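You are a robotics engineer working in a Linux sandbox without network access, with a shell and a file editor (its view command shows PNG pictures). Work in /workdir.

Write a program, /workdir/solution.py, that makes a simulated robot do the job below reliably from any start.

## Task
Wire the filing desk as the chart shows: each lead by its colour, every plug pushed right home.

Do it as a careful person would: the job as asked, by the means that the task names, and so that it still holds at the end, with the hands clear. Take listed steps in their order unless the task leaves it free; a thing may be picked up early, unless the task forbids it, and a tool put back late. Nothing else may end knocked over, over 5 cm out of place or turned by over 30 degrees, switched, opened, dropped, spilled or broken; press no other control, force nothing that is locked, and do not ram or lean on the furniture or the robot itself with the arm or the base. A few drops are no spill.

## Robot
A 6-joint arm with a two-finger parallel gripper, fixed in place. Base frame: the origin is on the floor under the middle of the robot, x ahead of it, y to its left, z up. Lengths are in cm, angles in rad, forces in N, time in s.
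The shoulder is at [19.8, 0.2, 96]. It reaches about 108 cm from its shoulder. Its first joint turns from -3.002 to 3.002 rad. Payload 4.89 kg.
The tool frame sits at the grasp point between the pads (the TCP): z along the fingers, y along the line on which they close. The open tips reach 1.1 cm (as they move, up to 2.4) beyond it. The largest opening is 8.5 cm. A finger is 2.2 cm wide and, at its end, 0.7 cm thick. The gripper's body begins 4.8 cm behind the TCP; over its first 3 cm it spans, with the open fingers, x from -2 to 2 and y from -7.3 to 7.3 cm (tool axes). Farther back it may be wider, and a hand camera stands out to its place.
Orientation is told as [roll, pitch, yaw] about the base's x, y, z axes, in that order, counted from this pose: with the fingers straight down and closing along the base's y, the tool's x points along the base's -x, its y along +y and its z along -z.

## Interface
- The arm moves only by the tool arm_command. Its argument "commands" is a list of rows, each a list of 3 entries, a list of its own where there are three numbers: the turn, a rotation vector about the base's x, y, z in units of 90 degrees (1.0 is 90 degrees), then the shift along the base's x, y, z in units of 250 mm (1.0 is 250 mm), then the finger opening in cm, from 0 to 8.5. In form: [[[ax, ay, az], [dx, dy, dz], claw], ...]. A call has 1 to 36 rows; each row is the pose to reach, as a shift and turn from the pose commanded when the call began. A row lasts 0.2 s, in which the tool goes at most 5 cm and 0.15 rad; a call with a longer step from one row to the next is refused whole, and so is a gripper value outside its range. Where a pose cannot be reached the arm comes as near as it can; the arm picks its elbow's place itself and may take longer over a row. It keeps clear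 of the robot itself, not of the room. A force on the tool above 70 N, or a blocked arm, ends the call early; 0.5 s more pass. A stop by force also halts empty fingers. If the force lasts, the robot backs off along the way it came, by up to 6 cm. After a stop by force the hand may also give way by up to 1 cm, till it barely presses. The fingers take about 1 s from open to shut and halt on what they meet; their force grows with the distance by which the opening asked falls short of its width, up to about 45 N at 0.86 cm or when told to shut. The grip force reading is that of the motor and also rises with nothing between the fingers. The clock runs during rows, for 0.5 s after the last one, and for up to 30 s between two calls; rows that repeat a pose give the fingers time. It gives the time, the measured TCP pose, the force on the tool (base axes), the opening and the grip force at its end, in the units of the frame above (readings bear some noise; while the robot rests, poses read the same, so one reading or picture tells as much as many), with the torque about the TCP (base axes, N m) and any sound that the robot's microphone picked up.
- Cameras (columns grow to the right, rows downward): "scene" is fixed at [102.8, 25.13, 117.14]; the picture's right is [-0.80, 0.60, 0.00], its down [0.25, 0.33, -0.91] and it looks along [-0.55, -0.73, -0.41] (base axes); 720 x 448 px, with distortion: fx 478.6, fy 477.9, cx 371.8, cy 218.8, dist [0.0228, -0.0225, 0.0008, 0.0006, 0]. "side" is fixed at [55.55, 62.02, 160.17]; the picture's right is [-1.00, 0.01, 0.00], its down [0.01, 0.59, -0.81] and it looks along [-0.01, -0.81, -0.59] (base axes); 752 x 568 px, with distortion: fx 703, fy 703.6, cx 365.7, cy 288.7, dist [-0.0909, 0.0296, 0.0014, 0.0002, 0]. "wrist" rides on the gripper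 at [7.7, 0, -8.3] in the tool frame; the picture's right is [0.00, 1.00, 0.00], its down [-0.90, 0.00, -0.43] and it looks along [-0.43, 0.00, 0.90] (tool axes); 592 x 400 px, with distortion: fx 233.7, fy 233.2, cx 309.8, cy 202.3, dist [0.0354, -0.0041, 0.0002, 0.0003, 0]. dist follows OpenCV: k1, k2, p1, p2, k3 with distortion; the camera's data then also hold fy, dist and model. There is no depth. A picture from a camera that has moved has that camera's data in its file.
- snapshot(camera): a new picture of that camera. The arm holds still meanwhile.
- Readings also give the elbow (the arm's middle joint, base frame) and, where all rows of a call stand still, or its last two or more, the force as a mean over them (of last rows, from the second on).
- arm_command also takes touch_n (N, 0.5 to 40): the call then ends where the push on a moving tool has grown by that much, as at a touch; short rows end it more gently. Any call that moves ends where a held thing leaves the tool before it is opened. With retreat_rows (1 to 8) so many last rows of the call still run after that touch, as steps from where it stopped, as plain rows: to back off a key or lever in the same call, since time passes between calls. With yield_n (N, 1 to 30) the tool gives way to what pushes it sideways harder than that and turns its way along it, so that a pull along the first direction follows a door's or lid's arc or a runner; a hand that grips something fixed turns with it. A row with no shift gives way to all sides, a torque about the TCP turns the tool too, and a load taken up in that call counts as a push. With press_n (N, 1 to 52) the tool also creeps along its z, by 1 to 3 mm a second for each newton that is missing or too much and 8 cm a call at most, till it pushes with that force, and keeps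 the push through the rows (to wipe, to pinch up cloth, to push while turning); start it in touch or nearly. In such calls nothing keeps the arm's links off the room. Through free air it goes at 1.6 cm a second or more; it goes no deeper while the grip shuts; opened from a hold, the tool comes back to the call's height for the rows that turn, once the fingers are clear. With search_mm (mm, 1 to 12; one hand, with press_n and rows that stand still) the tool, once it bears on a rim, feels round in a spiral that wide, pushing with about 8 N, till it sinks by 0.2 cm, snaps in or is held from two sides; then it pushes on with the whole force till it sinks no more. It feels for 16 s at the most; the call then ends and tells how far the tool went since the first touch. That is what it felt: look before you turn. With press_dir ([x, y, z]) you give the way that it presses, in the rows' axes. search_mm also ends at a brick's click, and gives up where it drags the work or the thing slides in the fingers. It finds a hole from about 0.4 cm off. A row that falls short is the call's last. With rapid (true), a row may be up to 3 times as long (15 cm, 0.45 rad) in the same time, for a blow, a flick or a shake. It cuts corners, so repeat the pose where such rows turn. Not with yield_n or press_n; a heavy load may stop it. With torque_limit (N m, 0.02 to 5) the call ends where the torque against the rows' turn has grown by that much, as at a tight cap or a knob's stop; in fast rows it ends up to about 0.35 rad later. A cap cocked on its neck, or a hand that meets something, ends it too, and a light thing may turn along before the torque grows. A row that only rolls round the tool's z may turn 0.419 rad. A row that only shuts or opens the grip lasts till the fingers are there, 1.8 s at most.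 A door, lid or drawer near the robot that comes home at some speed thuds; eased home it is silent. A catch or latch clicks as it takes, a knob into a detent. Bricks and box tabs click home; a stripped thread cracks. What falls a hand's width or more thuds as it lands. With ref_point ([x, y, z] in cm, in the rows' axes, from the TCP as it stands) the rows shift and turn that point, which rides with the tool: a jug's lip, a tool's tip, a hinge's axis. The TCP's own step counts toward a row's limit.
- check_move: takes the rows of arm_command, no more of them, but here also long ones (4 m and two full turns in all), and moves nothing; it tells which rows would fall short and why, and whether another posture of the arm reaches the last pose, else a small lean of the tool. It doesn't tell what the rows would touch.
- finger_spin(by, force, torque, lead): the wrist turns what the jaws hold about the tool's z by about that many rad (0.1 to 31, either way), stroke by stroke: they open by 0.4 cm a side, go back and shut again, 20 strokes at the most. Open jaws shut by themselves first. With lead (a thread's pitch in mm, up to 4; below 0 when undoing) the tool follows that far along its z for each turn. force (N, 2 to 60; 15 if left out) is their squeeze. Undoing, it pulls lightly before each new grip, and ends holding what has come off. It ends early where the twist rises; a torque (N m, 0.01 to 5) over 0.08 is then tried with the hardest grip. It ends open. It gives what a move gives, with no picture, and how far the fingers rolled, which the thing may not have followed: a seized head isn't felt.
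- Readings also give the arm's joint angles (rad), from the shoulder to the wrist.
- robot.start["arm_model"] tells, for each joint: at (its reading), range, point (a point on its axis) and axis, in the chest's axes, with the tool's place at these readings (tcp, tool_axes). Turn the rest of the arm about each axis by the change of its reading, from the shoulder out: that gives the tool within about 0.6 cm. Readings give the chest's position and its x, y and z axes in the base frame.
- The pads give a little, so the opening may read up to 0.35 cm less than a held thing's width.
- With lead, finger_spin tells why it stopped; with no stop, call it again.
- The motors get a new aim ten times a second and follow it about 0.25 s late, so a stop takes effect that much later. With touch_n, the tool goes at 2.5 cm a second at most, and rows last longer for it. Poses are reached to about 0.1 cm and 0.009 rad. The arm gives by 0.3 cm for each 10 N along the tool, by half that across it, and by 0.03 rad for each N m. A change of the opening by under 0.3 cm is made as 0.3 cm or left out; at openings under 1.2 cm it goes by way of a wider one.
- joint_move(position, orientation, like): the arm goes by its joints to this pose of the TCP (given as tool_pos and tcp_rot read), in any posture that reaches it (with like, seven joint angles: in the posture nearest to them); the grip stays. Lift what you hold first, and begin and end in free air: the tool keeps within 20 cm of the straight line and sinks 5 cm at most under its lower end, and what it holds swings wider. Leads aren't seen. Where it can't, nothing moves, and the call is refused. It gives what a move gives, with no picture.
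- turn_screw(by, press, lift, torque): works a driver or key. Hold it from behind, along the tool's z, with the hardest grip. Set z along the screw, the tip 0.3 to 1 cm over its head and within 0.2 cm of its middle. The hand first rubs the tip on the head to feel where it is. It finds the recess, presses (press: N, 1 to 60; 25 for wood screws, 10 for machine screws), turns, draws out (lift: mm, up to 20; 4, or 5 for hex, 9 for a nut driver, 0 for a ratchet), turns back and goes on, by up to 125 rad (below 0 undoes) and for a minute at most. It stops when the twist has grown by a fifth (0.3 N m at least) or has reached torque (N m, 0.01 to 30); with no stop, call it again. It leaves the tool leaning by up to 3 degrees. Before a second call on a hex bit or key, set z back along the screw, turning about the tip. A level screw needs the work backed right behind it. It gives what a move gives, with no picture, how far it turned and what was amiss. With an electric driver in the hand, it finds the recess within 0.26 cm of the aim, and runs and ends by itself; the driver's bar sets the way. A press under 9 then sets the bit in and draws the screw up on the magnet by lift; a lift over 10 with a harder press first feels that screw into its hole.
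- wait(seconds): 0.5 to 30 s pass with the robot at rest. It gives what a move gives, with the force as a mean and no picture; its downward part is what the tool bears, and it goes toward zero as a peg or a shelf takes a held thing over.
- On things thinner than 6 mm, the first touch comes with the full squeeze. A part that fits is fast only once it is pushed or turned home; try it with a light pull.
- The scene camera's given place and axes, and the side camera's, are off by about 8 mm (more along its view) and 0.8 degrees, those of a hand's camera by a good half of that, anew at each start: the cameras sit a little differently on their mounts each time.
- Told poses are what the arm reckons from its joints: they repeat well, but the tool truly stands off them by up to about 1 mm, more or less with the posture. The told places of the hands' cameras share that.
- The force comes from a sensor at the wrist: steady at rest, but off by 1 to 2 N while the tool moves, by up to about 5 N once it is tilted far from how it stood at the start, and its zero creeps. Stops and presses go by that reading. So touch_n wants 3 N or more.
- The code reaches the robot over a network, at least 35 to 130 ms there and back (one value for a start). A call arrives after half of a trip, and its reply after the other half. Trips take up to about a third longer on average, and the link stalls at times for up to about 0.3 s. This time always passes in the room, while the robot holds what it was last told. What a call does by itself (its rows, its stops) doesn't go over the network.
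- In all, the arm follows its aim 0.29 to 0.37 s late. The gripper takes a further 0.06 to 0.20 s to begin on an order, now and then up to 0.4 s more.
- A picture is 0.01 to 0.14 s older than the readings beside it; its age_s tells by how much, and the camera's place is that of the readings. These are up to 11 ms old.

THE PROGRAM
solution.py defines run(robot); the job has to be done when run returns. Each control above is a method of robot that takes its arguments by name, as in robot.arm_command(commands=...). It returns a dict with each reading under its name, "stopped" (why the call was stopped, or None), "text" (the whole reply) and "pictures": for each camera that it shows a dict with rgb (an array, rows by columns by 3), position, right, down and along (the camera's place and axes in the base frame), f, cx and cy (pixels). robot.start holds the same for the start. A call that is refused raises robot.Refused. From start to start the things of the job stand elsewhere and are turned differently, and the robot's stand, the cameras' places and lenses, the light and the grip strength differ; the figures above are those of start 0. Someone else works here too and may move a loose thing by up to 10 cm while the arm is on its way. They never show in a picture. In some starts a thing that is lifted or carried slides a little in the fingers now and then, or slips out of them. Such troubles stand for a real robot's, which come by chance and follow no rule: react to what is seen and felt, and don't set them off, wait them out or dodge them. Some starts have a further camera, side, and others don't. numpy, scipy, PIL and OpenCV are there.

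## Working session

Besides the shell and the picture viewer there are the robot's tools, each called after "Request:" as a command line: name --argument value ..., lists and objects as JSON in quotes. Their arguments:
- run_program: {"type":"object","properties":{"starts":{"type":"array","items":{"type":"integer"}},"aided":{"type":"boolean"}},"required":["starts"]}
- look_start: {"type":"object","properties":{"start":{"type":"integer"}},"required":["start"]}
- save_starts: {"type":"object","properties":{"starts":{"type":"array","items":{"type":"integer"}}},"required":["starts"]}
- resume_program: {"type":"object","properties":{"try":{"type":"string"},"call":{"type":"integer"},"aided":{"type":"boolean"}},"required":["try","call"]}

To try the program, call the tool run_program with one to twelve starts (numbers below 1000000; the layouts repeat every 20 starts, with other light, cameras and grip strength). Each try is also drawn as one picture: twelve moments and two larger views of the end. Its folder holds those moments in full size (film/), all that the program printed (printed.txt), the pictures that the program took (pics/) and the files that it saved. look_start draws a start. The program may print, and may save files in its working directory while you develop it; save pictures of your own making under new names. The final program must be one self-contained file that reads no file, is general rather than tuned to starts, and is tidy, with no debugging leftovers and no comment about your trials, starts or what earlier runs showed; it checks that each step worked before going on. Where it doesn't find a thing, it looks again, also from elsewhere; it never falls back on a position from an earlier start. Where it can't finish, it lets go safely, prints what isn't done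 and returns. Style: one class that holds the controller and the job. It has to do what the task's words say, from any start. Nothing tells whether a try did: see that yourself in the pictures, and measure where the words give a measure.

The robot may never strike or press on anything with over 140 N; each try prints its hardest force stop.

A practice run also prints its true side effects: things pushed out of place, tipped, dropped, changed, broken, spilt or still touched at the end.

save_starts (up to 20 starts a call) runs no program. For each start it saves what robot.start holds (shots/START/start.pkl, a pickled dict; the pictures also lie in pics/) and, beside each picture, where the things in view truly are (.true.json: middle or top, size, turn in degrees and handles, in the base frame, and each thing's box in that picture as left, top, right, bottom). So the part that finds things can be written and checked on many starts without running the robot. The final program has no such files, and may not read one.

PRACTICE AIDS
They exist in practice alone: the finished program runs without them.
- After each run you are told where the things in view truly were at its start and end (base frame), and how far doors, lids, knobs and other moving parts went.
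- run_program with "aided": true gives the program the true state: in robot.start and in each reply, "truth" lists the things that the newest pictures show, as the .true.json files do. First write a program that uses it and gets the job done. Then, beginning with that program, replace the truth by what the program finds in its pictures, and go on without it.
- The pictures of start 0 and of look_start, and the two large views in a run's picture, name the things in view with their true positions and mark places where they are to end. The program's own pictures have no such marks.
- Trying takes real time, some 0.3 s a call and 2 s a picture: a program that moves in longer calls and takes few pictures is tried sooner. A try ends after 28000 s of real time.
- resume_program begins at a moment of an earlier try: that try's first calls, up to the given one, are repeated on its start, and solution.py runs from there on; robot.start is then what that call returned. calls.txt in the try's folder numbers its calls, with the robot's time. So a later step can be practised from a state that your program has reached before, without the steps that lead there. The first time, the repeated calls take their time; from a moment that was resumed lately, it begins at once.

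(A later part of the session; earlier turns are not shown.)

```bash
cd /workdir && for s in 147 150 151 154 161; do python3 dev/lg.py 020_start$s | grep -v -E " review | push " | cut -c1-150; done
```

```text
== 020_start147
  ok: purple purple
 154.6 c115 close green 0.46 [11.13 -14.55 0.56 -0.33 -0. -0.02]
 161.1 c118 pinched 0.67 0.51 [10.25 -17.11 0.16] -0.33
 171.7 c121 PLUG green filing computer SIGN False
  ok: green
 227.8 c159 close green 0.7 [4.96 -12.07 0.55 1.06 -0.01 -0.03]
 240.2 c167 gripped green 1.68 plug in 0.0 [5.49 -12.36 0.38] 2.9
 249.3 c169 DROP green [6. -4.6 5.5]
 252.0 c171 WARN released [6. -5.4 7.7] 0.0 None
 256.5 c173 PLUG green signing unit DATA False
 262.9 c181 close green 0.69 [6.32 -4.52 0.78 0.34 -0.15 0.04]
 276.0 c190 pinched 0.17 0.77 [16.88 -16.11 0.16] -1.25
 286.7 c194 PLUG green signing unit DATA False
 294.2 c202 close green 0.7 [6.97 -8.55 0.74 0.67 -0.16 -0. ]
 302.3 c206 gripped green 1.68 move 0.39 [6.18 -7.79 0.38] 2.5999999999999996
 312.5 c210 lay down green 0.0 -8.0 2.6
 329.5 c221 close green 0.7 [0.54 -8.02 0.54 0.7 -0. 0.01]
 341.8 c229 gripped green 1.68 plug in 0.0 [0.93 -8.48 0.38] 2.9
 358.2 c239 STUCK signing unit DATA
 363.2 c241 PLUG green signing unit DATA False
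 398.9 c278 shove green signing unit DATA -0.01 [1.4 -32.1 5.1] 0.79 True
 420.2 c295 close white 0.66 [22.81 -6.19 0.6 -0.23 0.01 -0.04]
 431.2 c302 gripped white 1.68 plug in 0.08 [22.68 -7.4 0.38] 2.6
 477.3 c330 shove white slip printer DATA -0.01 [-0.1 -34.4 6.8] 0.79 True
 483.4 c333 PLUG white slip printer DATA True
  ok: white yellow yellow red
 698.7 c482 close red 0.62 [45.13 -11.6 0.62 0.98 0.01 -0.02]
 706.4 c485 pinched 0.65 0.4 [47.37 -13.1 0.16] 1.02
 716.3 c488 PLUG red slip printer POWER False
  ok: red
 785.4 c538 close black 0.57 [36.48 -3.91 0.57 0.27 -0.01 -0.01]
 793.2 c541 pinched 0.24 0.58 [39.36 -13.16 0.16] 0.3
 805.2 c544 PLUG black power unit A False
  ok: black
 860.6 c584 close black 0.46 [30.68 -10.13 0.57 1.05 -0. -0.01]
 867.8 c587 pinched 0.29 0.57 [38.46 -13.96 0.16] 0.95
 878.6 c590 PLUG black filing computer POWER False
 884.8 c598 close black 0.64 [33.49 -15.24 0.59 1.06 0.01 -0.04]
 896.9 c605 gripped black 1.2 plug in 0.01 [34.01 -15.53 0.38] 2.4
 907.7 c607 DROP black [33.4 -3.5 5.5]
 910.5 c609 WARN released [33.4 -4.4 7.6] 0.0 None
 914.9 c611 PLUG black filing computer POWER False
 936.3 c629 close black 0.61 [34.26 -3.83 0.7 0.22 -0.09 -0. ]
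 949.0 c638 pinched 0.19 0.57 [36.25 -9.63 0.16] 0.52
 959.5 c642 PLUG black filing computer POWER False
 989.3 c669 shove purple backup drive DATA -0.03 [-0.3 -34.6 7.9] 0.84 True
1008.1 c682 shove white filing computer PRINT 0.0 [1.1 -33.6 6.1] 0.89 True
1026.9 c695 shove yellow filing computer NET 0.0 [-0.6 -36.1 8.3] 0.91 True
1045.6 c709 shove white slip printer DATA -0.04 [-0.6 -35.1 7.9] 0.89 True
1071.6 c730 close orange 0.67 [71.65 -3.55 0.61 -0.24 0.01 -0. ]
1082.9 c738 gripped orange 1.2 plug in 0.03 [71.65 -4.16 0.38] 2.1
1112.2 c754 PLUG orange power unit B True
  ok: orange
1173.7 c805 close black 0.52 [36.65 -4.84 0.69 0.07 -0.05 -0.05]
1180.5 c808 pinched 0.17 0.58 [38.97 -13.61 0.16] 0.29
1193.6 c812 PLUG black filing computer POWER False
  ok: black
1264.7 c867 shove white filing computer PRINT -0.02 [-1.3 -34.4 7.3] 0.79 True
1283.1 c880 shove white slip printer DATA -0.0 [-0.7 -35.5 8.3] 0.91 True
1301.3 c893 shove black power unit A 0.0 [-2.8 -34.7 7. ] 0.89 True
end 1310.2
== 020_start150
 38.0 c44 close orange 0.68 [78.37 -4.73 0.57 0.14 -0. -0.01]
 50.0 c52 gripped orange 1.2 plug in 0.0 [78.45 -5.32 0.38] 2.4
 63.4 c54 DROP orange [59.8 -4.1 5.4]
 65.9 c56 WARN released [59.8 -5. 7.7] 0.0 None
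 70.1 c58 PLUG orange power unit B False
 80.0 c70 close orange 0.66 [60.5 -3.49 0.61 0.12 0. 0.03]
 91.0 c78 gripped orange 1.2 plug in 0.0 [60.57 -4.09 0.38] 2.4
 106.3 c89 STUCK power unit B
 111.0 c91 PLUG orange power unit B False
 129.3 c109 close orange 0.57 [58.1 -1.54 3.88 0.01 0.12 0.02]
 136.0 c113 gripped orange 1.2 move 0.2 [58.1 -2.13 2.69] 2.4
 137.2 c114 WARN released [58.1 -2.4 5.1] 1.2 stopped in row 3: the force on the tool changed by as much as was asked; the commanded pose no
 143.7 c117 PLUG orange power unit B False
 162.6 c136 close orange 0.69 [74.75 -8.2 0.6 -0.95 -0.01 -0. ]
 169.8 c139 pinched 0.69 0.42 [72.56 -9.78 0.16] -0.95
 180.6 c142 PLUG orange line modem POWER False
 191.9 c156 close orange 0.16 [59.17 -1.85 0.82 -0.03 0.03 0.35]
 191.9 c156 PLUG orange power unit B False
 228.8 c194 shove orange power unit B -0.02 [-0.8 -32. 5.9] 0.81 True
 248.8 c211 close yellow 0.67 [51.26 -5.27 0.64 -0.12 0. 0.01]
 259.1 c218 gripped yellow 1.47 plug in 0.0 [51.18 -5.87 0.38] 2.7
 289.9 c235 PLUG yellow filing computer NET True
  ok: yellow
 349.0 c284 close red 0.65 [44.51 -7.87 0.6 -0.29 -0.01 -0. ]
 359.4 c291 gripped red 1.2 plug in 0.09 [44.2 -8.4 0.38] 2.0999999999999996
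 371.7 c293 DROP red [60.1 -3.9 5.5]
 374.4 c295 WARN released [60.1 -4.8 7.7] 0.0 None
 378.7 c297 PLUG red power unit C False
 388.7 c309 close red 0.68 [59.39 -3.73 1.21 -0.02 -0.4 0.14]
 402.5 c318 pinched 0.28 0.68 [58.98 -16.68 0.16] -0.52
 413.1 c321 PLUG red power unit C False
 420.7 c329 close red 0.63 [59.49 -10.11 1.68 -0.45 0.27 0.31]
 427.0 c332 pinched 0.28 0.43 [57.64 -14.87 0.16] -0.2
 436.4 c336 PLUG red power unit C False
  ok: red red black black white
 697.1 c510 close white 0.67 [24.49 -10.65 0.53 1.18 -0. 0. ]
 708.5 c517 gripped white 1.68 plug in 0.0 [25.04 -10.88 0.38] 2.9
 717.1 c519 DROP white [25.9 -4.5 5.5]
 719.6 c521 WARN released [26. -5.3 7.7] 0.0 None
 723.8 c523 PLUG white filing computer PRINT False
 729.9 c531 close white 0.6 [27.56 -3.39 0.54 0.52 -0. -0. ]
 736.8 c534 pinched 0.23 0.48 [31.74 -9.84 0.16] 0.62
 748.3 c537 PLUG white filing computer PRINT False
  ok: white purple purple
 909.1 c648 close green 0.48 [11.17 -14.54 0.59 -0.04 0.03 0.01]
 915.4 c651 pinched 0.28 0.49 [11.04 -17.74 0.16] -0.04
 926.1 c654 PLUG green filing computer SIGN False
  ok: green green orange
1093.6 c780 shove white slip printer DATA -0.04 [0.1 -32.3 7.7] 0.81 True
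1111.6 c793 shove white filing computer PRINT -0.03 [2.5 -31.3 5.9] 0.81 True
end 1120.6
== 020_start151
 48.6 c51 close orange 0.68 [74.9 -3.86 0.66 0.31 0.02 -0.06]
 61.3 c59 gripped orange 1.2 plug in 0.0 [75.08 -4.43 0.38] 2.4
 85.5 c70 STUCK power unit B
 90.8 c72 PLUG orange power unit B False
  ok: orange
 152.2 c120 close orange 0.47 [58.11 -1.86 4.08 -0. 0.4 -0.09]
 158.2 c123 mv 1 [58.12 -2.69 5.13] F [0.2 0. 0.4] w 1.2 5.2 stopped in row 1: the held thing left the tool; the commanded pose is!
 160.1 c124 gripped orange 1.2 move 0.2 [58.11 -2.42 2.73] 2.4
 161.4 c125 WARN released [58.1 -2.7 5.2] 1.2 stopped in row 4: the force on the tool changed by as much as was asked; the commanded pose no
 167.8 c128 PLUG orange power unit B False
 175.2 c138 close orange 0.4 [58.09 -2.03 4.17 0.01 0.59 -0.12]
 188.7 c147 pinched 0.2 0.72 [62.72 -12.45 0.7 ] 0.76
 198.2 c151 PLUG orange power unit B False
 206.3 c161 close orange 0.49 [58.21 -1.91 4.05 0.06 0.35 -0.11]
 212.7 c165 gripped orange 1.2 move 0.26 [58.18 -1.44 3.11] 2.4
 214.0 c166 WARN released [58.2 -1.8 5.5] 1.2 stopped in row 4: the force on the tool changed by as much as was asked; the commanded pose no
 220.2 c169 PLUG orange power unit B False
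 251.6 c199 shove orange power unit B -0.02 [-1.4 -31.3 7.5] 0.81 True
 275.3 c218 close black 0.63 [36.66 -5.02 0.56 0.17 -0. -0.01]
 286.6 c225 gripped black 1.2 plug in 0.0 [36.76 -5.61 0.38] 2.4
 297.6 c227 DROP black [51.9 -9.6 5.5]
 300.3 c229 WARN released [51.9 -10.4 7.7] 0.0 None
 304.8 c231 PLUG black power unit A False
 327.3 c249 close black 0.46 [52.92 -8. 1.65 -0.67 -0.17 0.12]
 333.1 c251 WARN descent stopped [53.41 -7.25 3.4 ] [0.8 0.7 1.9]
 333.1 c251 WARN released [53.4 -7.2 3.4] 2.48 stopped in row 11: the force on the tool changed by as much as was asked; the commanded pose 
 338.9 c253 PLUG black power unit A False
 353.7 c267 close black 0.49 [52.93 -7.84 1.68 -0.67 -0.16 0.04]
 359.6 c269 WARN descent stopped [53.44 -7.14 3.39] [0.8 0.4 1.5]
 359.6 c269 WARN released [53.4 -7.1 3.4] 2.48 stopped in row 11: the force on the tool changed by as much as was asked; the commanded pose 
 365.4 c271 PLUG black power unit A False
  ok: black
 423.9 c314 close black 0.5 [51.96 -8.04 1.66 -0.89 -0.09 -0.04]
 431.6 c317 pinched 0.16 0.57 [46.74 -12.23 0.16] -0.92
 443.1 c320 PLUG black power unit A False
 473.0 c351 close yellow 0.65 [51.94 -8.98 0.67 0.11 0.01 0.03]
 484.6 c358 gripped yellow 1.48 plug in 0.0 [52.01 -9.57 0.38] 2.7
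 517.3 c375 PLUG yellow filing computer NET True
  ok: yellow red
 633.6 c452 close red 0.68 [41.32 -8.59 0.68 0.98 -0.04 0.01]
 648.6 c461 pinched 0.23 0.61 [50.73 -14.62 0.16] 1.2
 660.5 c465 PLUG red slip printer POWER False
 668.6 c473 close red 0.58 [46.88 -10.77 0.61 1.14 -0. -0.04]
 683.7 c482 pinched 0.23 0.6 [54.65 -16.29 0.16] 0.59
 695.1 c486 PLUG red slip printer POWER False
 703.9 c498 close red 0.2 [63.31 -1.86 0.79 -0.06 0.01 0.36]
 703.9 c498 PLUG red slip printer POWER False
 726.2 c516 close red 0.55 [48.36 -10.02 0.61 0.8 0. 0.03]
 739.7 c525 pinched 0.23 0.55 [53.6 -16.26 0.16] 0.47
 751.2 c529 PLUG red slip printer POWER False
 781.1 c556 shove red power unit C 0.0 [-1.1 -32.7 6.4] 0.92 True
 801.0 c569 shove yellow filing computer NET -0.02 [0.1 -33.6 7.4] 0.88 True
 821.4 c584 close green 0.71 [11.49 -6.25 0.64 -0.61 0.05 -0.04]
 834.4 c592 gripped green 1.68 plug in 0.0 [11.14 -6.74 0.38] 2.9
 863.7 c608 PLUG green filing computer SIGN True
  ok: green
 926.7 c653 close white 0.68 [22.03 -5.16 0.62 -0.13 -0.01 -0.07]
 933.7 c656 pinched 0.29 0.44 [21.52 -9.33 0.16] -0.13
 945.5 c659 PLUG white slip printer DATA False
  ok: white
1019.6 c707 close white 0.67 [23.66 -11.51 0.62 1.27 -0.01 0.07]
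1033.2 c715 gripped white 1.68 plug in 0.0 [24.24 -11.69 0.38] 2.9
1042.5 c717 DROP white [25.6 -4.8 5.5]
1045.2 c719 WARN released [25.5 -5.7 7.7] 0.0 None
1049.9 c721 PLUG white filing computer PRINT False
  ok: white
1121.1 c773 close purple 0.68 [10.25 -12.91 0.61 0.04 0.01 0.06]
1127.8 c776 pinched 0.29 0.46 [10.38 -16.1 0.16] 0.04
1139.1 c779 PLUG purple filing computer BACKUP False
1146.0 c787 close purple 0.69 [5.39 -15.52 0.59 0.04 0.01 0.04]
1158.4 c795 gripped purple 1.72 plug in 0.08 [5.59 -17.01 0.38] 2.6
1203.6 c823 shove purple filing computer BACKUP -0.02 [2.1 -36.5 6.8] 0.75 True
1210.1 c826 PLUG purple filing computer BACKUP True
1217.3 c834 close purple 0.71 [3.99 -13.28 0.61 1.22 0. -0.07]
1230.9 c842 gripped purple 1.68 plug in 0.0 [4.55 -13.49 0.38] 2.9
1241.1 c844 DROP purple [8.3 -3.6 5.5]
1244.0 c846 WARN released [8.3 -4.5 7.7] 0.0 None
1248.5 c848 PLUG purple backup drive DATA False
  ok: purple
1300.7 c888 close black 0.57 [54.9 -14.5 0.77 -1.36 -0.1 -0.11]
1310.1 c892 gripped black 1.2 move 0.29 [55.97 -14.28 0.38] 2.4
1322.0 c896 lay down black 55.9 -5.5 2.6
1339.4 c906 close black 0.54 [54.86 -6.09 0.85 -0.66 -0.15 -0.15]
1355.3 c917 gripped black 1.2 plug in 0.0 [54.49 -6.56 0.62] 2.4
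1361.8 c919 DROP black [53.9 -9.5 5.5]
1364.8 c921 WARN released [53.9 -10.3 7.5] 0.0 None
1369.4 c923 PLUG black power unit A False
1376.3 c931 close black 0.55 [51.62 -8.23 0.71 -0.5 -0.09 0.02]
1384.7 c935 gripped black 1.2 move 0.26 [51.86 -7.79 0.38] 2.4
1393.7 c939 lay down black 51.4 -5.5 2.6
1411.7 c949 close black 0.47 [51.05 -5.73 0.78 -0.25 -0.17 -0. ]
1427.0 c959 gripped black 1.2 plug in 0.0 [50.9 -6.3 0.56] 2.4
1452.2 c974 PLUG black power unit A True
1459.2 c982 close red 0.68 [51.24 -13.14 0.63 0.67 0.02 0.03]
1471.3 c989 gripped red 1.2 plug in 0.0 [51.61 -13.62 0.38] 2.4
1480.4 c991 DROP red [50.2 -5.1 5.5]
1483.2 c993 WARN released [50.2 -6. 7.7] 0.0 None
1487.7 c995 PLUG red slip printer POWER False
1494.6 c1003 close red 0.67 [50.55 -5.31 1.09 -0.05 -0.27 0.11]
1506.5 c1011 gripped red 1.2 plug in 0.24 [50.37 -5.88 0.93] 2.0999999999999996
1573.5 c1062 shove red slip printer POWER 0.01 [-1.1 -32.5 2.3] 0.81 True
1579.6 c1065 PLUG red slip printer POWER True
1606.4 c1090 shove orange power unit B -0.0 [-0.7 -33.7 7.5] 0.81 True
1626.8 c1104 shove white slip printer DATA -0.0 [1.3 -32.6 7.3] 0.96 True
1646.5 c1117 shove white filing computer PRINT -0.03 [0.6 -32.8 7.3] 0.88 True
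1667.2 c1131 shove green signing unit DATA -0.06 [3. -32.7 6.4] 0.81 True
1686.4 c1144 shove purple backup drive DATA -0.05 [2. -32.5 7.7] 0.81 True
end 1696.2
== 020_start154
 37.9 c44 close orange 0.65 [72.97 -16.29 0.56 -0.6 -0.01 0. ]
 46.0 c48 gripped orange 1.21 move 0.29 [73.59 -15.38 0.38] 2.4
 60.0 c52 lay down orange 58.1 -8.0 2.6
 76.7 c62 close orange 0.66 [58.16 -7.98 0.59 -0. 0.01 0. ]
 87.5 c69 gripped orange 1.21 plug in 0.0 [58.16 -8.58 0.38] 2.4
 93.6 c71 DROP orange [58.1 -5.4 5.4]
 96.4 c73 WARN released [58.2 -6.3 7.6] 0.0 None
 100.8 c75 PLUG orange power unit B False
 110.5 c87 close orange 0.67 [58.56 -5.15 0.57 0.02 -0. 0.01]
 120.8 c94 gripped orange 1.21 plug in 0.0 [58.57 -5.75 0.38] 2.4
 137.7 c106 STUCK power unit B
 142.6 c108 PLUG orange power unit B False
 161.3 c127 close orange 0.53 [58.16 -1.7 3.85 -0.01 0.17 -0.05]
 167.1 c131 gripped orange 1.21 move 0.2 [58.15 -2.29 2.63] 2.4
 168.3 c132 WARN released [58.1 -2.6 5.1] 1.21 stopped in row 3: the force on the tool changed by as much as was asked; the commanded pose n
 174.9 c135 PLUG orange power unit B False
 194.2 c154 close orange 0.67 [73.87 -16.6 0.55 -1.53 0. 0.01]
 202.3 c157 pinched 0.29 0.48 [69.67 -16.76 0.16] -1.53
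 213.8 c160 PLUG orange line modem POWER False
 226.1 c174 close orange 0.19 [59.12 -1.83 0.88 -0.03 0.08 0.4 ]
 226.1 c174 PLUG orange power unit B False
 265.7 c214 shove orange power unit B 0.03 [0.1 -34.8 7.4] 0.79 True
 284.4 c232 close white 0.65 [15.29 -2.15 0.58 0.08 -0. -0.05]
 296.8 c240 gripped white 1.67 plug in 0.0 [15.34 -2.75 0.38] 2.9
 333.7 c257 PLUG white slip printer DATA True
  ok: white black black
 504.2 c380 close red 0.66 [44.95 -4.5 0.6 0.01 0.01 0. ]
 515.5 c387 gripped red 1.21 plug in 0.1 [45.11 -5.09 0.38] 2.1
 526.9 c389 DROP red [62.2 -7.4 5.5]
 529.5 c391 WARN released [62.2 -8.3 7.6] 0.0 None
 533.9 c393 PLUG red power unit C False
 544.4 c405 close red 0.66 [62.47 -6.8 0.8 -0.37 -0.16 0.02]
 556.9 c414 gripped red 1.21 plug in 0.0 [62.26 -7.35 0.57] 2.4
 562.6 c416 DROP red [62. -6.3 5.5]
 565.4 c418 WARN released [62. -7.1 7.5] 0.0 None
 569.9 c420 PLUG red power unit C False
  ok: red
 622.4 c463 close red 0.51 [41.99 -3.28 0.59 0.65 -0. -0. ]
 635.0 c472 pinched 0.29 0.51 [44.85 -7.01 0.16] 0.7
 644.3 c476 WARN rise stopped [0.7 -0. -0.5]
 648.7 c478 PLUG red slip printer POWER False
  ok: red
 708.2 c524 close purple 0.69 [-0.31 -11.72 0.58 0.37 0.02 0.02]
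 720.8 c532 gripped purple 1.67 plug in 0.0 [-0.09 -12.28 0.38] 2.9
 728.4 c534 DROP purple [3.2 -8. 5.5]
 731.2 c536 WARN released [3.2 -9. 7.7] 0.0 None
 735.8 c538 PLUG purple filing computer BACKUP False
 742.0 c549 close purple 0.67 [3.47 -8.34 0.57 0.26 0.02 0.01]
 752.6 c556 gripped purple 1.67 plug in 0.0 [3.63 -8.92 0.38] 2.9
 760.1 c558 DROP purple [7.1 -4.8 5.5]
 762.7 c560 WARN released [7.1 -5.7 7.8] 0.0 None
 767.2 c562 PLUG purple filing computer BACKUP False
  ok: purple
 824.2 c608 close purple 0.71 [-1.34 -12.91 0.6 1.35 -0. -0.07]
 837.2 c615 gripped purple 1.67 plug in 0.0 [-0.76 -13.04 0.38] 2.9
 846.0 c617 DROP purple [7.9 -7.5 5.5]
 848.8 c619 WARN released [7.9 -8.4 7.7] 0.0 None
 853.4 c621 PLUG purple backup drive DATA False
 859.9 c632 close purple 0.69 [7.06 -6.15 0.76 0.31 -0.13 0.08]
 874.0 c642 gripped purple 1.67 plug in 0.0 [7.25 -6.72 0.56] 2.9
 879.8 c644 DROP purple [8.2 -5.7 5.5]
 882.5 c646 WARN released [8.2 -6.6 7.5] 0.0 None
 887.3 c648 PLUG purple backup drive DATA False
 913.5 c673 shove white filing computer PRINT 0.01 [3.2 -32.9 6.8] 0.79 True
 932.7 c686 shove white slip printer DATA 0.0 [1. -31.8 8.1] 0.79 True
 953.4 c703 close green 0.54 [12.03 -15.32 0.56 0.03 0.01 -0.01]
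 960.0 c706 pinched 0.65 0.47 [12.1 -18.02 0.16] 0.03
 971.3 c709 PLUG green signing unit DATA False
  ok: green
1026.9 c749 close green 0.67 [18.64 -16.48 0.6 -1.02 0.04 0.01]
1038.9 c756 gripped green 1.73 plug in 0.29 [17.88 -16.95 0.38] 2.9
1048.7 c758 DROP green [18.3 -8.6 5.5]
1051.1 c760 WARN released [18.3 -9.8 8.2] 0.0 None
1055.5 c762 PLUG green filing computer SIGN False
1062.7 c770 close green 0.66 [18.18 -8.57 0.91 -0.44 -0.23 -0.03]
1070.6 c774 gripped green 1.67 move 0.44 [18.77 -7.67 0.38] 2.6
1076.8 c776 DROP green [19. -8.7 5.4]
1079.6 c778 WARN released [19. -7.8 7.3] 0.0 None
1084.1 c780 PLUG green filing computer SIGN False
1104.6 c799 close green 0.64 [17.91 -8.36 0.78 -0.33 -0.18 0.04]
1117.9 c808 pinched 0.2 0.61 [15.44 -12.67 0.18] -1.08
1128.9 c811 PLUG green filing computer SIGN False
1157.1 c836 shove white filing computer PRINT 0.03 [3.6 -32.1 6.4] 0.85 True
1176.0 c849 shove white slip printer DATA 0.02 [2.6 -35.1 8.3] 0.85 True
1194.2 c862 shove black power unit A 0.01 [2.3 -36.1 7.8] 0.92 True
1215.5 c879 close yellow 0.59 [52.77 -6.31 0.6 0.1 -0.01 -0. ]
1228.8 c888 pinched 0.23 0.68 [53.5 -18.93 0.16] 0.42
1239.8 c891 PLUG yellow filing computer NET False
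1253.5 c905 close yellow 0.62 [54.63 -11.68 0.62 0.55 -0. 0. ]
1260.9 c908 pinched 0.23 0.55 [58.11 -19.05 0.16] 0.22
1271.9 c911 PLUG yellow filing computer NET False
1287.1 c925 close yellow 0.65 [54.17 -14.74 0.65 -0.1 0.01 0. ]
1298.3 c932 gripped yellow 1.48 plug in 0.16 [53.87 -16.22 0.38] 2.4
1346.8 c962 shove yellow filing computer NET 0.0 [2.2 -32.7 7.1] 0.79 True
1352.9 c965 PLUG yellow filing computer NET True
1366.2 c979 close yellow 0.66 [70.35 -6.07 0.65 -0.91 0. -0.01]
1374.9 c983 gripped yellow 1.48 move 0.26 [70.74 -5.77 0.38] 2.7
1383.4 c987 lay down yellow 68.5 -11.0 2.6
1402.0 c997 close yellow 0.69 [68.04 -11.34 0.66 -0.7 0. 0.02]
1413.9 c1004 gripped yellow 1.48 plug in 0.0 [67.66 -11.8 0.38] 2.7
1442.3 c1021 PLUG yellow line modem NET True
1454.5 c1033 close green 0.66 [18.3 -14.1 0.79 -0.67 0.06 0.19]
1462.7 c1037 gripped green 1.73 move 0.29 [17.37 -15.27 0.38] 2.9
1473.9 c1041 lay down green 20.9 -9.0 2.6
1491.3 c1051 close green 0.69 [20.42 -9.12 0.7 -0.44 -0.12 -0.02]
1504.0 c1060 gripped green 1.67 plug in 0.0 [20.17 -9.66 0.5 ] 2.9
1530.0 c1076 PLUG green filing computer SIGN True
1541.1 c1086 close orange 0.65 [66.91 -7.56 0.6 -0.77 0. 0.01]
1554.6 c1095 pinched 0.29 0.49 [61.18 -13.42 0.16] -0.77
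1565.9 c1098 PLUG orange line modem POWER False
  ok: orange
1632.0 c1149 close purple 0.67 [7.8 -3.46 0.58 0.17 -0. 0.05]
1644.3 c1156 gripped purple 1.67 plug in 0.0 [7.9 -4.05 0.38] 2.9
1683.3 c1185 shove purple backup drive DATA 0.02 [3.8 -34.7 6.7] 0.79 True
1689.5 c1188 PLUG purple backup drive DATA True
1713.4 c1211 shove white filing computer PRINT 0.0 [1.8 -31.5 6.4] 0.92 True
1732.4 c1224 shove white slip printer DATA 0.01 [4. -32.1 7.5] 0.85 True
end 1741.6
== 020_start161
 50.9 c58 close yellow 0.69 [51.08 -4.1 0.75 -0.16 0.04 -0.08]
 61.9 c66 gripped yellow 1.47 plug in 0.0 [50.98 -4.69 0.38] 2.7
 72.4 c68 DROP yellow [36.7 -9.6 5.5]
 74.9 c70 WARN released [36.7 -10.5 7.7] 0.0 None
 79.1 c72 PLUG yellow filing computer NET False
 88.9 c84 close yellow 0.56 [35.34 -9.81 0.96 0.61 -0.11 -0.29]
 96.9 c88 gripped yellow 1.52 move 0.43 [35.85 -10.55 0.38] 2.7
 105.9 c92 lay down yellow 32.3 -8.0 2.6
 123.7 c102 close yellow 0.59 [32.4 -7.74 0.62 0.33 0. -0. ]
 134.1 c109 gripped yellow 1.47 plug in 0.01 [32.6 -8.31 0.38] 2.7
 152.1 c122 STUCK filing computer NET
 156.8 c124 PLUG yellow filing computer NET False
  ok: yellow
 238.4 c193 close yellow 0.35 [68.7 -1.85 4.05 -0.69 0.91 0.06]
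 238.4 c193 PLUG yellow filing computer NET False
 258.6 c215 close yellow 0.36 [68.49 -1.78 3.4 0.53 0.61 0.19]
 258.6 c215 PLUG yellow filing computer NET False
 294.7 c253 shove yellow filing computer NET -0.0 [-1.8 -34.6 7.3] 0.79 True
 325.9 c278 close orange 0.52 [70.12 -17.01 0.59 0.09 0. 0. ]
 338.0 c285 gripped orange 1.21 plug in 0.08 [70.24 -18.21 0.38] 2.4
 378.8 c311 shove orange power unit B -0.08 [-2.1 -33.7 6.6] 0.79 True
 384.4 c314 PLUG orange power unit B True
  ok: orange
 444.0 c359 close black 0.57 [35.37 -6.95 0.58 0.06 0.04 0. ]
 454.6 c367 gripped black 1.21 plug in 0.08 [35.31 -8.45 0.38] 2.0999999999999996
 497.5 c394 shove black power unit A -0.01 [-3.8 -35.2 8. ] 0.79 True
 503.1 c397 PLUG black power unit A True
  ok: black green green red
 735.2 c559 close red 0.62 [41.7 -10.49 0.66 1.25 -0.02 -0.06]
 748.2 c568 pinched 0.29 0.49 [49.01 -12.89 0.16] 1.2
 758.4 c571 PLUG red slip printer POWER False
 764.9 c579 close red 0.65 [46.97 -10.32 1.02 1. -0.03 -0.16]
 772.3 c582 pinched 0.2 0.49 [51.79 -13.36 0.16] 0.98
 782.1 c585 PLUG red slip printer POWER False
  ok: red white white purple purple
1025.3 c766 shove white filing computer PRINT -0.02 [1.6 -35.4 8.6] 0.79 True
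1042.4 c779 shove black filing computer POWER 0.01 [-1.2 -33.6 7.7] 0.92 True
1059.9 c792 shove white slip printer DATA 0.01 [-1.1 -36.1 7.3] 0.84 True
1077.6 c805 shove black power unit A 0.0 [-2.9 -34.2 6.5] 0.92 True
end 1086.1
```

```bash
cd /workdir && cat src/30_row.py
```

```text
    # ------------------------------------------------------- the row of devices

    def set_row(self, pose):
        """pose: the row frame's origin in the base frame, and its turn about the vertical."""
        self.row_pose = np.array(pose, float)
        self.row_origin = self.row_pose[:3]
        self.row_axes = Rotation.from_euler("z", pose[3]).as_matrix()

    @staticmethod
    def colour_blobs(rgb, hues):
        """Middles of the largest patches of a strong colour within these hues (degrees)."""
        hsv = cv2.cvtColor(cv2.GaussianBlur(rgb, (0, 0), 1.0), cv2.COLOR_RGB2HSV)
        hue = hsv[..., 0] * 2.0
        mask = (hue >= hues[0]) & (hue <= hues[1]) & (hsv[..., 1] > 100) & (hsv[..., 2] > 40)
        mask = cv2.morphologyEx(mask.astype(np.uint8), cv2.MORPH_CLOSE, np.ones((3, 3), np.uint8))
        mask = cv2.morphologyEx(mask, cv2.MORPH_OPEN, np.ones((3, 3), np.uint8))
        _, _, stats, middles = cv2.connectedComponentsWithStats(mask)
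        order = 1 + np.argsort(-stats[1:, cv2.CC_STAT_AREA])[:20]
        return [middles[i] for i in order if stats[i, cv2.CC_STAT_AREA] >= 25]

    def row_likeness(self, view):
        """How well the picture shows the devices' colours where the row frame has them (up to 1)."""
        boxes = [(self.box_corners((left, 0, BOARD[3]), (right, depth, top)), colour)
                 for left, right, depth, top, colour in DEVICES.values()]
        labels = np.zeros(view["rgb"].shape[:2], np.uint8)
        for i in sorted(range(len(boxes)), key=lambda i: -abs(boxes[i][0][:, 0].mean() - view["place"][0])):
            hull = cv2.convexHull(self.project(view, boxes[i][0]).astype(np.int32))
            cv2.fillConvexPoly(labels, hull, i + 1)
        seen = [view["rgb"][labels == i + 1] for i in range(len(boxes))]
        if min(map(len, seen)) < 10:
            return -1.0
        seen = np.concatenate([part[np.linspace(0, len(part) - 1, 200).astype(int)] for part in seen])
        wanted = np.repeat([colour for _, colour in boxes], 200, axis=0)
        mix = np.array([[0.2, 0.2, 0.2], [1.0, -1.0, 0.0], [0.0, 1.0, -1.0]]).T
        seen, wanted = ((colours - colours.mean(0)) @ mix for colours in (seen, wanted))
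        return float((seen * wanted).sum() / np.sqrt((seen ** 2).sum() * (wanted ** 2).sum() + 1e-9))

    def guess_row(self, picture, on_wrist):
        """Likeness and rough pose of the row, from the teal and the blue device at its ends."""
        self.set_row(np.zeros(4))
        base = self.view(picture, on_wrist)
        ends = np.array([[(left + right) / 2, 0.3 * depth, 0.75 * top] for left, right, depth, top, _ in
                         (DEVICES["signing unit"], DEVICES["line modem"])])
        best = (-1.0, None)
        blues = self.colour_blobs(base["rgb"], (208, 240))
        for teal in self.colour_blobs(base["rgb"], (168, 198)):
            for blue in blues:
                rays = self.rays(base, [teal, blue])
                if (rays[:, 2] > -0.05).any():
                    continue
                rays /= -rays[:, 2:]
                drop = (ends[1, 0] - ends[0, 0]) / max(np.linalg.norm(rays[1] - rays[0]), 1e-6)
                first, last = base["place"] + drop * rays
                turn = np.arctan2(*(last - first)[1::-1])
                axes = Rotation.from_euler("z", turn).as_matrix()
                middle = (first + last) / 2
                if not (40 < middle[2] < 120 and 35 < middle @ axes[:, 1] and np.hypot(*middle[:2]) < 130):
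                    continue
                self.set_row([*(middle - axes @ ends.mean(0)), turn])
                likeness = self.row_likeness(self.view(picture, on_wrist))
                if likeness > best[0]:
                    best = (likeness, self.row_pose)
        return best

    @staticmethod
    def draw_fronts(x, z, step):
        """What the devices' fronts look like on a grid of places."""
        def inside(distance):
            return np.clip(0.5 - distance / step, 0, 1)[..., None]

        def paint(distance, colour):
            image[:] += inside(distance) * (np.array(colour) - image)

        image = np.full(x.shape + (3,), 135.0)
        paint(np.maximum(np.maximum(BOARD[0] - x, x - BOARD[1]), abs(z - 1.6) - 1.4), (130, 88, 50))
        for left, right, _, top, colour in DEVICES.values():
            paint(np.maximum(np.maximum(left - x, x - right), np.maximum(BOARD[3] - z, z - top)), colour)
        for place, kind in SOCKETS.values():
            if x.min() - 1 < place < x.max() + 1:
                across, up = abs(x - place), abs(z - SOCKET_Z)
                half = SOCKET_HALF[kind]
                edge = np.hypot(across, up) - half[0] if kind == "barrel" else np.maximum(across - half[0], up - half[1])
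                paint(edge - 0.12, (150, 150, 150))
                paint(edge, (28, 28, 28))
        return image.astype(np.float32)

    def match_front(self, view, middle, half, reach, step):
        """Where the picture shows the piece of the fronts round middle: (pixel, likeness) or None."""
        def grid(extra):
            counts = np.round(np.array(half) / step).astype(int) + extra
            return np.meshgrid(middle[0] + step * np.arange(-counts[0], counts[0] + 1),
                               middle[2] + step * np.arange(-counts[1], counts[1] + 1))

        slack = int(reach / step)
        x, z = grid(slack)
        pixels = self.project(view, np.stack([x, 0 * x, z], -1))
        if not self.in_picture(view, pixels[slack:-slack, slack:-slack]).all():
            return None
        blur = 0.9 * np.linalg.norm(middle - view["place"]) / view["focal"][0] / step
        wanted = cv2.GaussianBlur(self.draw_fronts(*grid(0), step), (0, 0), blur)
        seen = self.sample(view["rgb"].astype(np.float32), pixels, cv2.BORDER_REPLICATE)
        score = cv2.matchTemplate(seen, wanted, cv2.TM_CCOEFF_NORMED)
        j, i = np.unravel_index(score.argmax(), score.shape)
        if min(i, j) == 0 or max(i, j) == 2 * slack:
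            return None
        fine = [0.5 * (a - c) / min(a - 2 * b + c, -1e-9) for a, b, c in (score[j, i - 1:i + 2], score[j - 1:j + 2, i])]
        shift = step * np.array([i + fine[0] - slack, 0.0, j + fine[1] - slack])
        return self.project(view, middle + shift), float(score[j, i])

    def fit_row(self, sightings, free_mount, pixel_noise):
        """Fits the row's pose, and the camera's mount, to sightings: (picture, points, pixels)."""
        def misfit(values):
            self.set_row(values[:4])
            if free_mount:
                self.mount = values[4:]
            errors = [(self.project(self.view(picture), points) - pixels).ravel() / pixel_noise
                      for picture, points, pixels in sightings]
            return np.concatenate(errors + [self.mount / ([0.6] * 3 + [0.012] * 3)])

        start = np.r_[self.row_pose, self.mount] if free_mount else self.row_pose
        fit = least_squares(misfit, start, loss="soft_l1", x_scale="jac")
        fit = least_squares(misfit, fit.x, loss="cauchy", x_scale="jac")
        return np.hypot(*misfit(fit.x)[:-6].reshape(-1, 2).T) * pixel_noise

    def fit_row_to_fronts(self, pictures):
        """Moves the row frame onto the devices' fronts; tells whether the pictures bear it out."""
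        ends = list(DEVICES.values())
        joints = [ends[0][0]] + [(a[1] + b[0]) / 2 for a, b in zip(ends, ends[1:])] + [ends[-1][1]]
        for reach in (4.0, 2.0, 1.0):
            sightings = []
            for picture in pictures:
                view = self.view(picture)
                points = [np.array([x, 0.0, 2.4]) for x in joints]
                found = [(point, self.match_front(view, point, (4.0, 2.8), reach, 0.12)) for point in points]
                found = [(point, match[0]) for point, match in found if match and match[1] > 0.6]
                if found:
                    sightings.append((picture, *map(np.array, zip(*found))))
            if sum(len(points) for _, points, _ in sightings) < 4:
                return False
            errors = self.fit_row(sightings, False, 2.0)
        return (errors < 4.0).sum() >= 4

    def sight_sockets(self, picture, reach):
        view = self.view(picture)
        found = []
        for place, _ in SOCKETS.values():
            point = np.array([place, 0.0, SOCKET_Z])
            towards = view["place"] - point
            if np.linalg.norm(towards) < 27 and -towards[1] > 0.35 * np.linalg.norm(towards):
                match = self.match_front(view, point, (1.0, 0.8), reach, 0.035)
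                if match and match[1] > 0.8:
                    found.append((point, match[0]))
        return [(picture, *map(np.array, zip(*found)))] if found else []

    def fit_row_to_sockets(self, pictures):
        """Fits the row frame and the camera's mount to the sockets; tells whether they agree."""
        for reach in (1.2, 0.4):
            sightings = sum((self.sight_sockets(picture, reach) for picture in pictures), [])
            if sum(len(points) for _, points, _ in sightings) < 10:
                return False
            errors = self.fit_row(sightings, True, 0.3)
        self.note("calibration", len(errors), np.median(errors).round(2), errors.max().round(2), self.mount.round(4), self.row_pose.round(3))  # DEV
        return (errors < 0.8).sum() >= 18

    def rough_row(self, pictures):
        guesses = [self.guess_row(picture, name == "wrist") for name, picture in pictures.items()]
        guesses = [guess for guess in guesses if guess[0] > 0.3]
        return max(guesses, key=lambda guess: guess[0])[1] if guesses else None

    def locate_row(self):
        """Finds the row of devices and calibrates the wrist camera on its sockets."""
        pictures = self.robot.start["pictures"]
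        for look in range(6):
            pose = self.rough_row(pictures)
            if pose is not None and self.close_in_on_row(pose, 8.0 * (look % 3 - 1) * bool(look)):
                return
            self.look_around(look)
            pictures = {name: self.snapshot(name) for name in self.robot.start["pictures"]}
        raise GiveUp("the row of devices was not found")

    def look_around(self, look):
        """Swings the raised hand to another bearing, its camera looking outward."""
        self.mount = np.zeros(6)
        self.set_row(np.zeros(4))
        place = self.pose()[0]
        now = np.arctan2(place[1], place[0])
        bearings = np.linspace(now, (0.0, 0.7, -0.7)[look % 3], 4)
        self.follow([((48 * np.cos(b), 48 * np.sin(b), 110.0), self.hand(b - np.pi / 2, 0.3)) for b in bearings])

    def close_in_on_row(self, pose, aside):
        self.set_row(pose)
        self.move((36.0 + aside, -15.0, 28.0), self.hand(0, 0.3))
        wide = self.snapshot()
        likeness, nearer = self.guess_row(wide, True)
        for start in ([nearer] if likeness > 0.3 else []) + [pose]:
            self.set_row(start)
            if self.fit_row_to_fronts([wide]):
                break
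        else:
            return False
        self.note("rough", pose, nearer, round(likeness, 2), self.row_pose)  # DEV
        pictures = []
        for x, y, z, heading, tilt, roll in ((62, -8, 10, 0, 0.7, 0), (69, -5, 8, 0, 0.15, 0),
                                             (53, -7, 8, -0.6, 0.3, 0), (42, -7, 8, 0.6, 0.3, 0),
                                             (33, -7, 10, 0, 0.2, 0.4), (22, -7, 10, 0, 0.2, -0.4),
                                             (13, -8, 10, 0, 0.7, 0), (4, -5, 8, 0, 0.15, 0)):
            poses = (((x, y, z), self.hand(share * heading, share * tilt, share * roll)) for share in (1, 0.7, 0.4))
            pose = next((pose for pose in poses if self.in_reach([pose])), None)
            if pose is None:
                continue
            if not self.follow([pose], hold=1):
                break
            pictures.append(self.snapshot())
            if len(pictures) == 1:
                self.fit_row_to_fronts([wide] + pictures)
        return self.fit_row_to_sockets(pictures)
```

```bash
cd /workdir && cat src/40_plugs.py; cat dev/build.py; cat dev/ed.py
```

```text
    # ---------------------------------------------------------- leads and plugs

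    def plan(self, picture, low, high, step):
        """The desk between two corners, unwarped to a level plane, with each lead's colour picked out."""
        view = self.view(picture)
        x, y = np.meshgrid(np.arange(low[0], high[0], step), np.arange(low[1], high[1], step))
        pixels = self.project(view, np.stack([x, y, np.full_like(x, PLAN_Z)], -1))
        rgb = self.sample(cv2.GaussianBlur(view["rgb"].astype(np.float32), (0, 0), 0.5), pixels, cv2.BORDER_REPLICATE)
        short_of_fingers = pixels[..., 1] < view["centre"][1] + 0.11 * view["focal"][1]
        plan = {"place": view["place"], "low": np.array(low, float), "step": step}

        def covered(corner, opposite):
            outline = cv2.convexHull(self.on_plan(plan, self.box_corners(corner, opposite)).round().astype(np.int32))
            return cv2.fillConvexPoly(np.zeros(x.shape, np.uint8), outline, 1) > 0

        seen = self.in_picture(view, pixels) & short_of_fingers
        seen &= ~covered((BOARD[0] - 0.1, BOARD[2] - 0.1, 0), (BOARD[1] + 0.1, 11, BOARD[3]))
        for left, right, depth, top, _ in DEVICES.values():
            seen &= ~covered((left, 0, 0), (right, depth, top))
        desk = seen & covered((DESK[0] + 0.3, DESK[2] + 0.3, 0), (DESK[1] - 0.3, 11, 0))
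        plan["seen"] = seen.astype(np.float32)
        plan["maps"] = self.lead_maps(rgb, seen, desk, step)
        plan["rgb"] = rgb  # DEV
        return plan

    @staticmethod
    def lead_maps(rgb, seen, desk, step):
        """For each lead, how much each place looks like it (0 to 1)."""
        def ramp(values, zero, one):
            return np.clip((values - zero) / (one - zero), 0, 1)

        def glare(levels):
            return -np.log(1 - levels / 262)

        if desk.sum() < 100:
            return {colour: np.zeros(desk.shape, np.float32) for colour in CHART}
        grey, lit = np.percentile(rgb[desk], (50, 90), axis=0) + 1
        hue, saturation, value = cv2.split(cv2.cvtColor((rgb / grey).astype(np.float32), cv2.COLOR_RGB2HSV))
        chroma = saturation * value
        maps = {}
        for colour, (first, last) in HUES.items():
            off = abs((hue - (first + last) / 2 + 180) % 360 - 180) - (last - first) / 2
            maps[colour] = ramp(off, 2, -2) * ramp(chroma / (value + 0.25), 0.11, 0.32) * seen
        plain = (1 - np.max(list(maps.values()), axis=0)) * desk
        light = rgb.mean(-1) + 1

        def without(mask):
            mask = ndimage.binary_dilation(mask, iterations=round(0.2 / step))
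            return light[tuple(ndimage.distance_transform_edt(mask, return_distances=False, return_indices=True))]

        def crispness(image):
            return image / cv2.GaussianBlur(image, (0, 0), 0.3 / step)

        ground = cv2.medianBlur(without(plain < 0.8).astype(np.uint8), 2 * int(2.6 / step) + 1) + 1.0
        tint = np.minimum(chroma, np.ptp(rgb / lit, axis=-1))
        bright = (plain * ramp(glare(light) / glare(ground), 1.08, 1.36)
                  * ramp(glare(light) / glare(grey.mean()), 0.7, 1.0) * ramp(tint, 0.22, 0.12))
        edges = cv2.GaussianBlur(crispness(glare(without((plain < 0.8) | (light < 0.5 * ground)))), (0, 0), 0.1 / step)
        sharp = ndimage.binary_dilation((edges > 1.09) & (bright > 0.5), iterations=round(1.0 / step), mask=bright > 0.5)
        maps["white"] = bright * ndimage.binary_dilation(sharp, iterations=2)
        things = np.maximum(maps["white"], desk - plain)
        shade = 1 - np.minimum(1.4 * cv2.GaussianBlur(things, (0, 0), 0.5 / step), 0.45)
        dark = crispness(without((plain < 0.8) | (maps["white"] > 0.2))) ** 0.7 * light / (ground * shade)
        maps["black"] = plain * ramp(dark, 0.66, 0.42) * ramp(light / grey.mean(), 0.8, 0.6)
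        return {colour: found.astype(np.float32) for colour, found in maps.items()}

    @staticmethod
    def on_plan(plan, points):
        """Where a plan shows points, in its columns and rows."""
        points = np.asarray(points, float)
        place = plan["place"]
        stretch = (place[2] - PLAN_Z) / np.maximum(place[2] - points[..., 2:], 1.0)
        return (place[:2] + (points[..., :2] - place[:2]) * stretch - plan["low"]) / plan["step"]

    def read(self, plan, image, points):
        """The values of one of a plan's images at points in space."""
        pixels = self.on_plan(plan, points)
        values = ndimage.map_coordinates(image, pixels.reshape(-1, 2).T[::-1], order=1)
        return values.reshape(pixels.shape[:-1])

    @staticmethod
    def plug_size(colour):
        return PLUGS[SOCKETS[CHART[colour][0]][1]]

    @staticmethod
    def plug_points(pose, local):
        """Points given across, along and up a plug; pose: its body's middle, heading, pitch and roll."""
        return pose[:3] + np.asarray(local, float) @ Rotation.from_euler("ZXY", pose[3:6]).as_matrix().T

    def spot_plugs(self, plan, colour):
        """Rough poses of this colour's plugs in a plan, taken to lie flat: (likeness, pose), best first."""
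        width, height, length, _ = self.plug_size(colour)
        found = plan["maps"][colour]
        solid = cv2.blur(found, (int(0.9 / plan["step"]) | 1,) * 2)
        solid = cv2.GaussianBlur(solid, (0, 0), 0.3 / plan["step"])
        labels, count = ndimage.label((solid > 0.45) & (solid == ndimage.maximum_filter(solid, int(1.1 / plan["step"]))))
        peaks = ndimage.center_of_mass(labels > 0, labels, range(1, count + 1))
        w, l = width / 2, length / 2
        parts = (([(a, b) for a in (0.15 - w, w - 0.15) for b in np.linspace(0.15 - l, l - 0.15, 6)], 1.0),
                 ([(0, -l - b) for b in (0.3, 0.7, 1.2, 1.6, 2.0)], 0.35),
                 ([(a, b) for a in (-w - 0.5, w + 0.5) for b in np.linspace(-l, l, 5)], -0.6),
                 ([(a, -l - b) for a in (-0.7, 0.7) for b in (0.6, 1.0, 1.4)], -0.4),
                 ([(a, l + b) for a in (-w, 0, w) for b in (0.5, 1.5, 2.0)], -0.4))
        flat = np.concatenate([points for points, _ in parts]) @ [1, 1j]
        weights = np.concatenate([np.full(len(points), weight / len(points)) for points, weight in parts]) / 1.35
        shifts = (np.arange(-0.9, 1.0, 0.18)[:, None] + 1j * np.arange(-0.9, 1.0, 0.18)).ravel()
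        headings = np.arange(-np.pi, np.pi, np.pi / 24)
        spots = []
        for row, column in sorted(peaks, key=lambda p: -solid[int(p[0]), int(p[1])])[:6]:
            middle = (plan["low"] + plan["step"] * np.array([column, row])) @ [1, 1j] + shifts
            places = middle[:, None, None] + np.exp(1j * headings)[:, None] * flat
            scores = self.read(plan, found, np.stack([places.real, places.imag, 0 * places.real + PLAN_Z], -1)) @ weights
            i, j = np.unravel_index(scores.argmax(), scores.shape)
            spots.append((scores[i, j], np.array([middle[i].real, middle[i].imag, height / 2, headings[j], 0, 0])))
        return self.distinct(spots, 1.1)

    @staticmethod
    def distinct(spots, apart):
        """The (likeness, pose) pairs that have no better one near them, best first."""
        kept = []
        for spot in sorted(spots, key=lambda spot: -spot[0]):
            if all(np.linalg.norm(spot[1][:2] - other[1][:2]) > apart for other in kept):
                kept.append(spot)
        return kept

    def plug_outline(self, plan, colour, pose, places):
        """For places on a plan, how far outside the plug's body, its boot and its tip each lies (cm)."""
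        width, height, length, tip = self.plug_size(colour)

        def outside_box(low, high):
            corners = self.on_plan(plan, self.plug_points(pose, self.box_corners(low, high)))
            hull = corners[cv2.convexHull(corners.astype(np.float32), returnPoints=False)[:, 0]]
            sides = np.roll(hull, -1, axis=0) - hull
            normals = sides[:, ::-1] * [1, -1] / (np.linalg.norm(sides, axis=1, keepdims=True) + 1e-9)
            return (places @ normals.T - (hull * normals).sum(1)).max(1) * plan["step"]

        half = np.array([width, length, height]) / 2
        ends = self.on_plan(plan, self.plug_points(pose, [(0, -half[1], 0), (0, -half[1] - BOOT[0], 0)]))
        along = (places - ends[0]) @ (ends[1] - ends[0]) / (np.sum((ends[1] - ends[0]) ** 2) + 1e-9)
        along = np.clip(along, 0, 1.8)
        boot = np.linalg.norm(places - ends[0] - along[:, None] * (ends[1] - ends[0]), axis=1) * plan["step"]
        boot -= np.interp(along, (0, 1, 1.1), (BOOT[1], BOOT[2], CABLE_RADIUS))
        metal = outside_box((0.25 - half[0], half[1], -0.3), (half[0] - 0.25, half[1] + tip, 0.3))
        low = 0.05 - half
        if colour == "white":
            low[2] = half[2] / 2  # its shaded sides are as grey as the desk
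        return outside_box(low, half - 0.05) - 0.05, boot, metal

    def outline_images(self, plan, colour, pose):
        """A plug's outline, worked out for every place on a plan."""
        rows, columns = plan["seen"].shape
        places = np.stack(np.meshgrid(np.arange(columns), np.arange(rows)), -1).reshape(-1, 2)
        return np.reshape(self.plug_outline(plan, colour, pose, places), (3, rows, columns))

    def fit_plug(self, plans, colour, pose, level=False):
        """Fits a plug's outline to the plans, trusting the clearer ones more: (likeness, pose)."""
        half = np.array(self.plug_size(colour))[[0, 2, 1]] / 2
        corners = self.box_corners(-half, half)
        rest = np.r_[pose, 0.0]
        slack = np.array([9, 9, 0.01, 9, 0.01, 0.01, 0.08] if level else [9, 9, 1.0, 9, 0.25, 0.2, 0.08])
        values, trust = rest, np.ones(len(plans))

        def errors_in_plans(values):
            for plan, (places, found, weights) in zip(plans, patches):
                body, boot, _ = self.plug_outline(plan, colour, values[:6], places)
                yield (0.5 - 0.5 * np.tanh((np.minimum(body, boot) - values[6]) / softness) - found) * weights

        def misfit(values):
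            sunk = min(self.plug_points(values, corners)[:, 2].min(), 0)
            return np.concatenate([(values - rest) / slack, [sunk / 0.02],
                                   *(errors * share for errors, share in zip(errors_in_plans(values), trust))])

        for softness in (0.25, 0.1):
            patches = [self.plug_patch(plan, colour, values[:6], 0.3 + 2 * softness) for plan in plans]
            values = self.descend(misfit, values)
            spread = np.array([np.sqrt((np.sum(errors ** 2) + 10) / (np.sum(weights ** 2) + 20))
                               for errors, (_, _, weights) in zip(errors_in_plans(values), patches)])
            trust = (spread.min() / spread) ** 2
        return float(1 - 2 * np.sort(spread)[:2].mean()), values[:6]

    @staticmethod
    def descend(misfit, values):
        """A few damped Gauss-Newton steps towards the values with the least misfit."""
        errors = misfit(values)
        for _ in range(8):
            slopes = np.array([misfit(values + nudge) - errors for nudge in 0.005 * np.eye(len(values))]) / 0.005
            step = np.linalg.solve(slopes @ slopes.T + 10 * np.eye(len(values)), -slopes @ errors)
            for share in (1, 0.4, 0.1):
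                trial = misfit(values + share * step)
                if trial @ trial < errors @ errors:
                    values, errors = values + share * step, trial
                    break
            if abs(share * step).max() < 0.01:
                break
        return values

    def plug_patch(self, plan, colour, pose, margin):
        """The places round a plug that tell about its outline, what they show, and their weights."""
        offsets = np.arange(-3.6, 3.7, 0.12) / plan["step"]
        places = self.on_plan(plan, pose[:3]) + np.stack(np.meshgrid(offsets, offsets), -1).reshape(-1, 2)
        body, boot, metal = self.plug_outline(plan, colour, pose, places)
        keep = (body < margin) | (boot < margin)
        keep &= np.linalg.norm(places - self.on_plan(plan, pose[:3]), axis=1) * plan["step"] < 2.9
        if colour not in HUES:
            keep &= (metal > 0.15) | (body < 0)
        places = places[keep]
        others = np.max([found for name, found in plan["maps"].items() if name != colour and name in HUES], axis=0)
        found, seen, others = (ndimage.map_coordinates(image, places.T[::-1], order=1)
                               for image in (plan["maps"][colour], plan["seen"], others))
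        shiny = (colour == "black") * (body[keep] < -0.1) * (1 - found)
        return places, found, (seen > 0.99) * (1 - 0.7 * others) * (1 - 0.5 * shiny)

import glob,sys,re
def source(dev=True, extra=None):
    s=''.join(open(f).read() for f in sorted(glob.glob('/workdir/src/*.py')))
    if dev:
        s+=open('/workdir/dev/devtools.py').read()
        if extra: s+=open(extra).read()
    else:
        s=''.join(l for l in s.splitlines(True) if not l.rstrip().endswith('# DEV'))
    return s
def module(extra=None):
    import types; m=types.ModuleType('sol'); src=source(True,extra); open('/tmp/sol_dev.py','w').write(src); exec(compile(src,'/tmp/sol_dev.py','exec'),m.__dict__); return m
if __name__=='__main__':
    a=sys.argv[1:]
    open('/workdir/solution.py','w').write(source(False) if a==['final'] else source(True,a[0] if a else None))
def sub(f,a,b):
    f='/workdir/src/'+f; s=open(f).read(); assert s.count(a)==1,(f,a,s.count(a)); open(f,'w').write(s.replace(a,b))
def between(f,a,b,new):
    f='/workdir/src/'+f; s=open(f).read(); i=s.index(a); j=s.index(b,i) if b else len(s); open(f,'w').write(s[:i]+new+s[j:])
```

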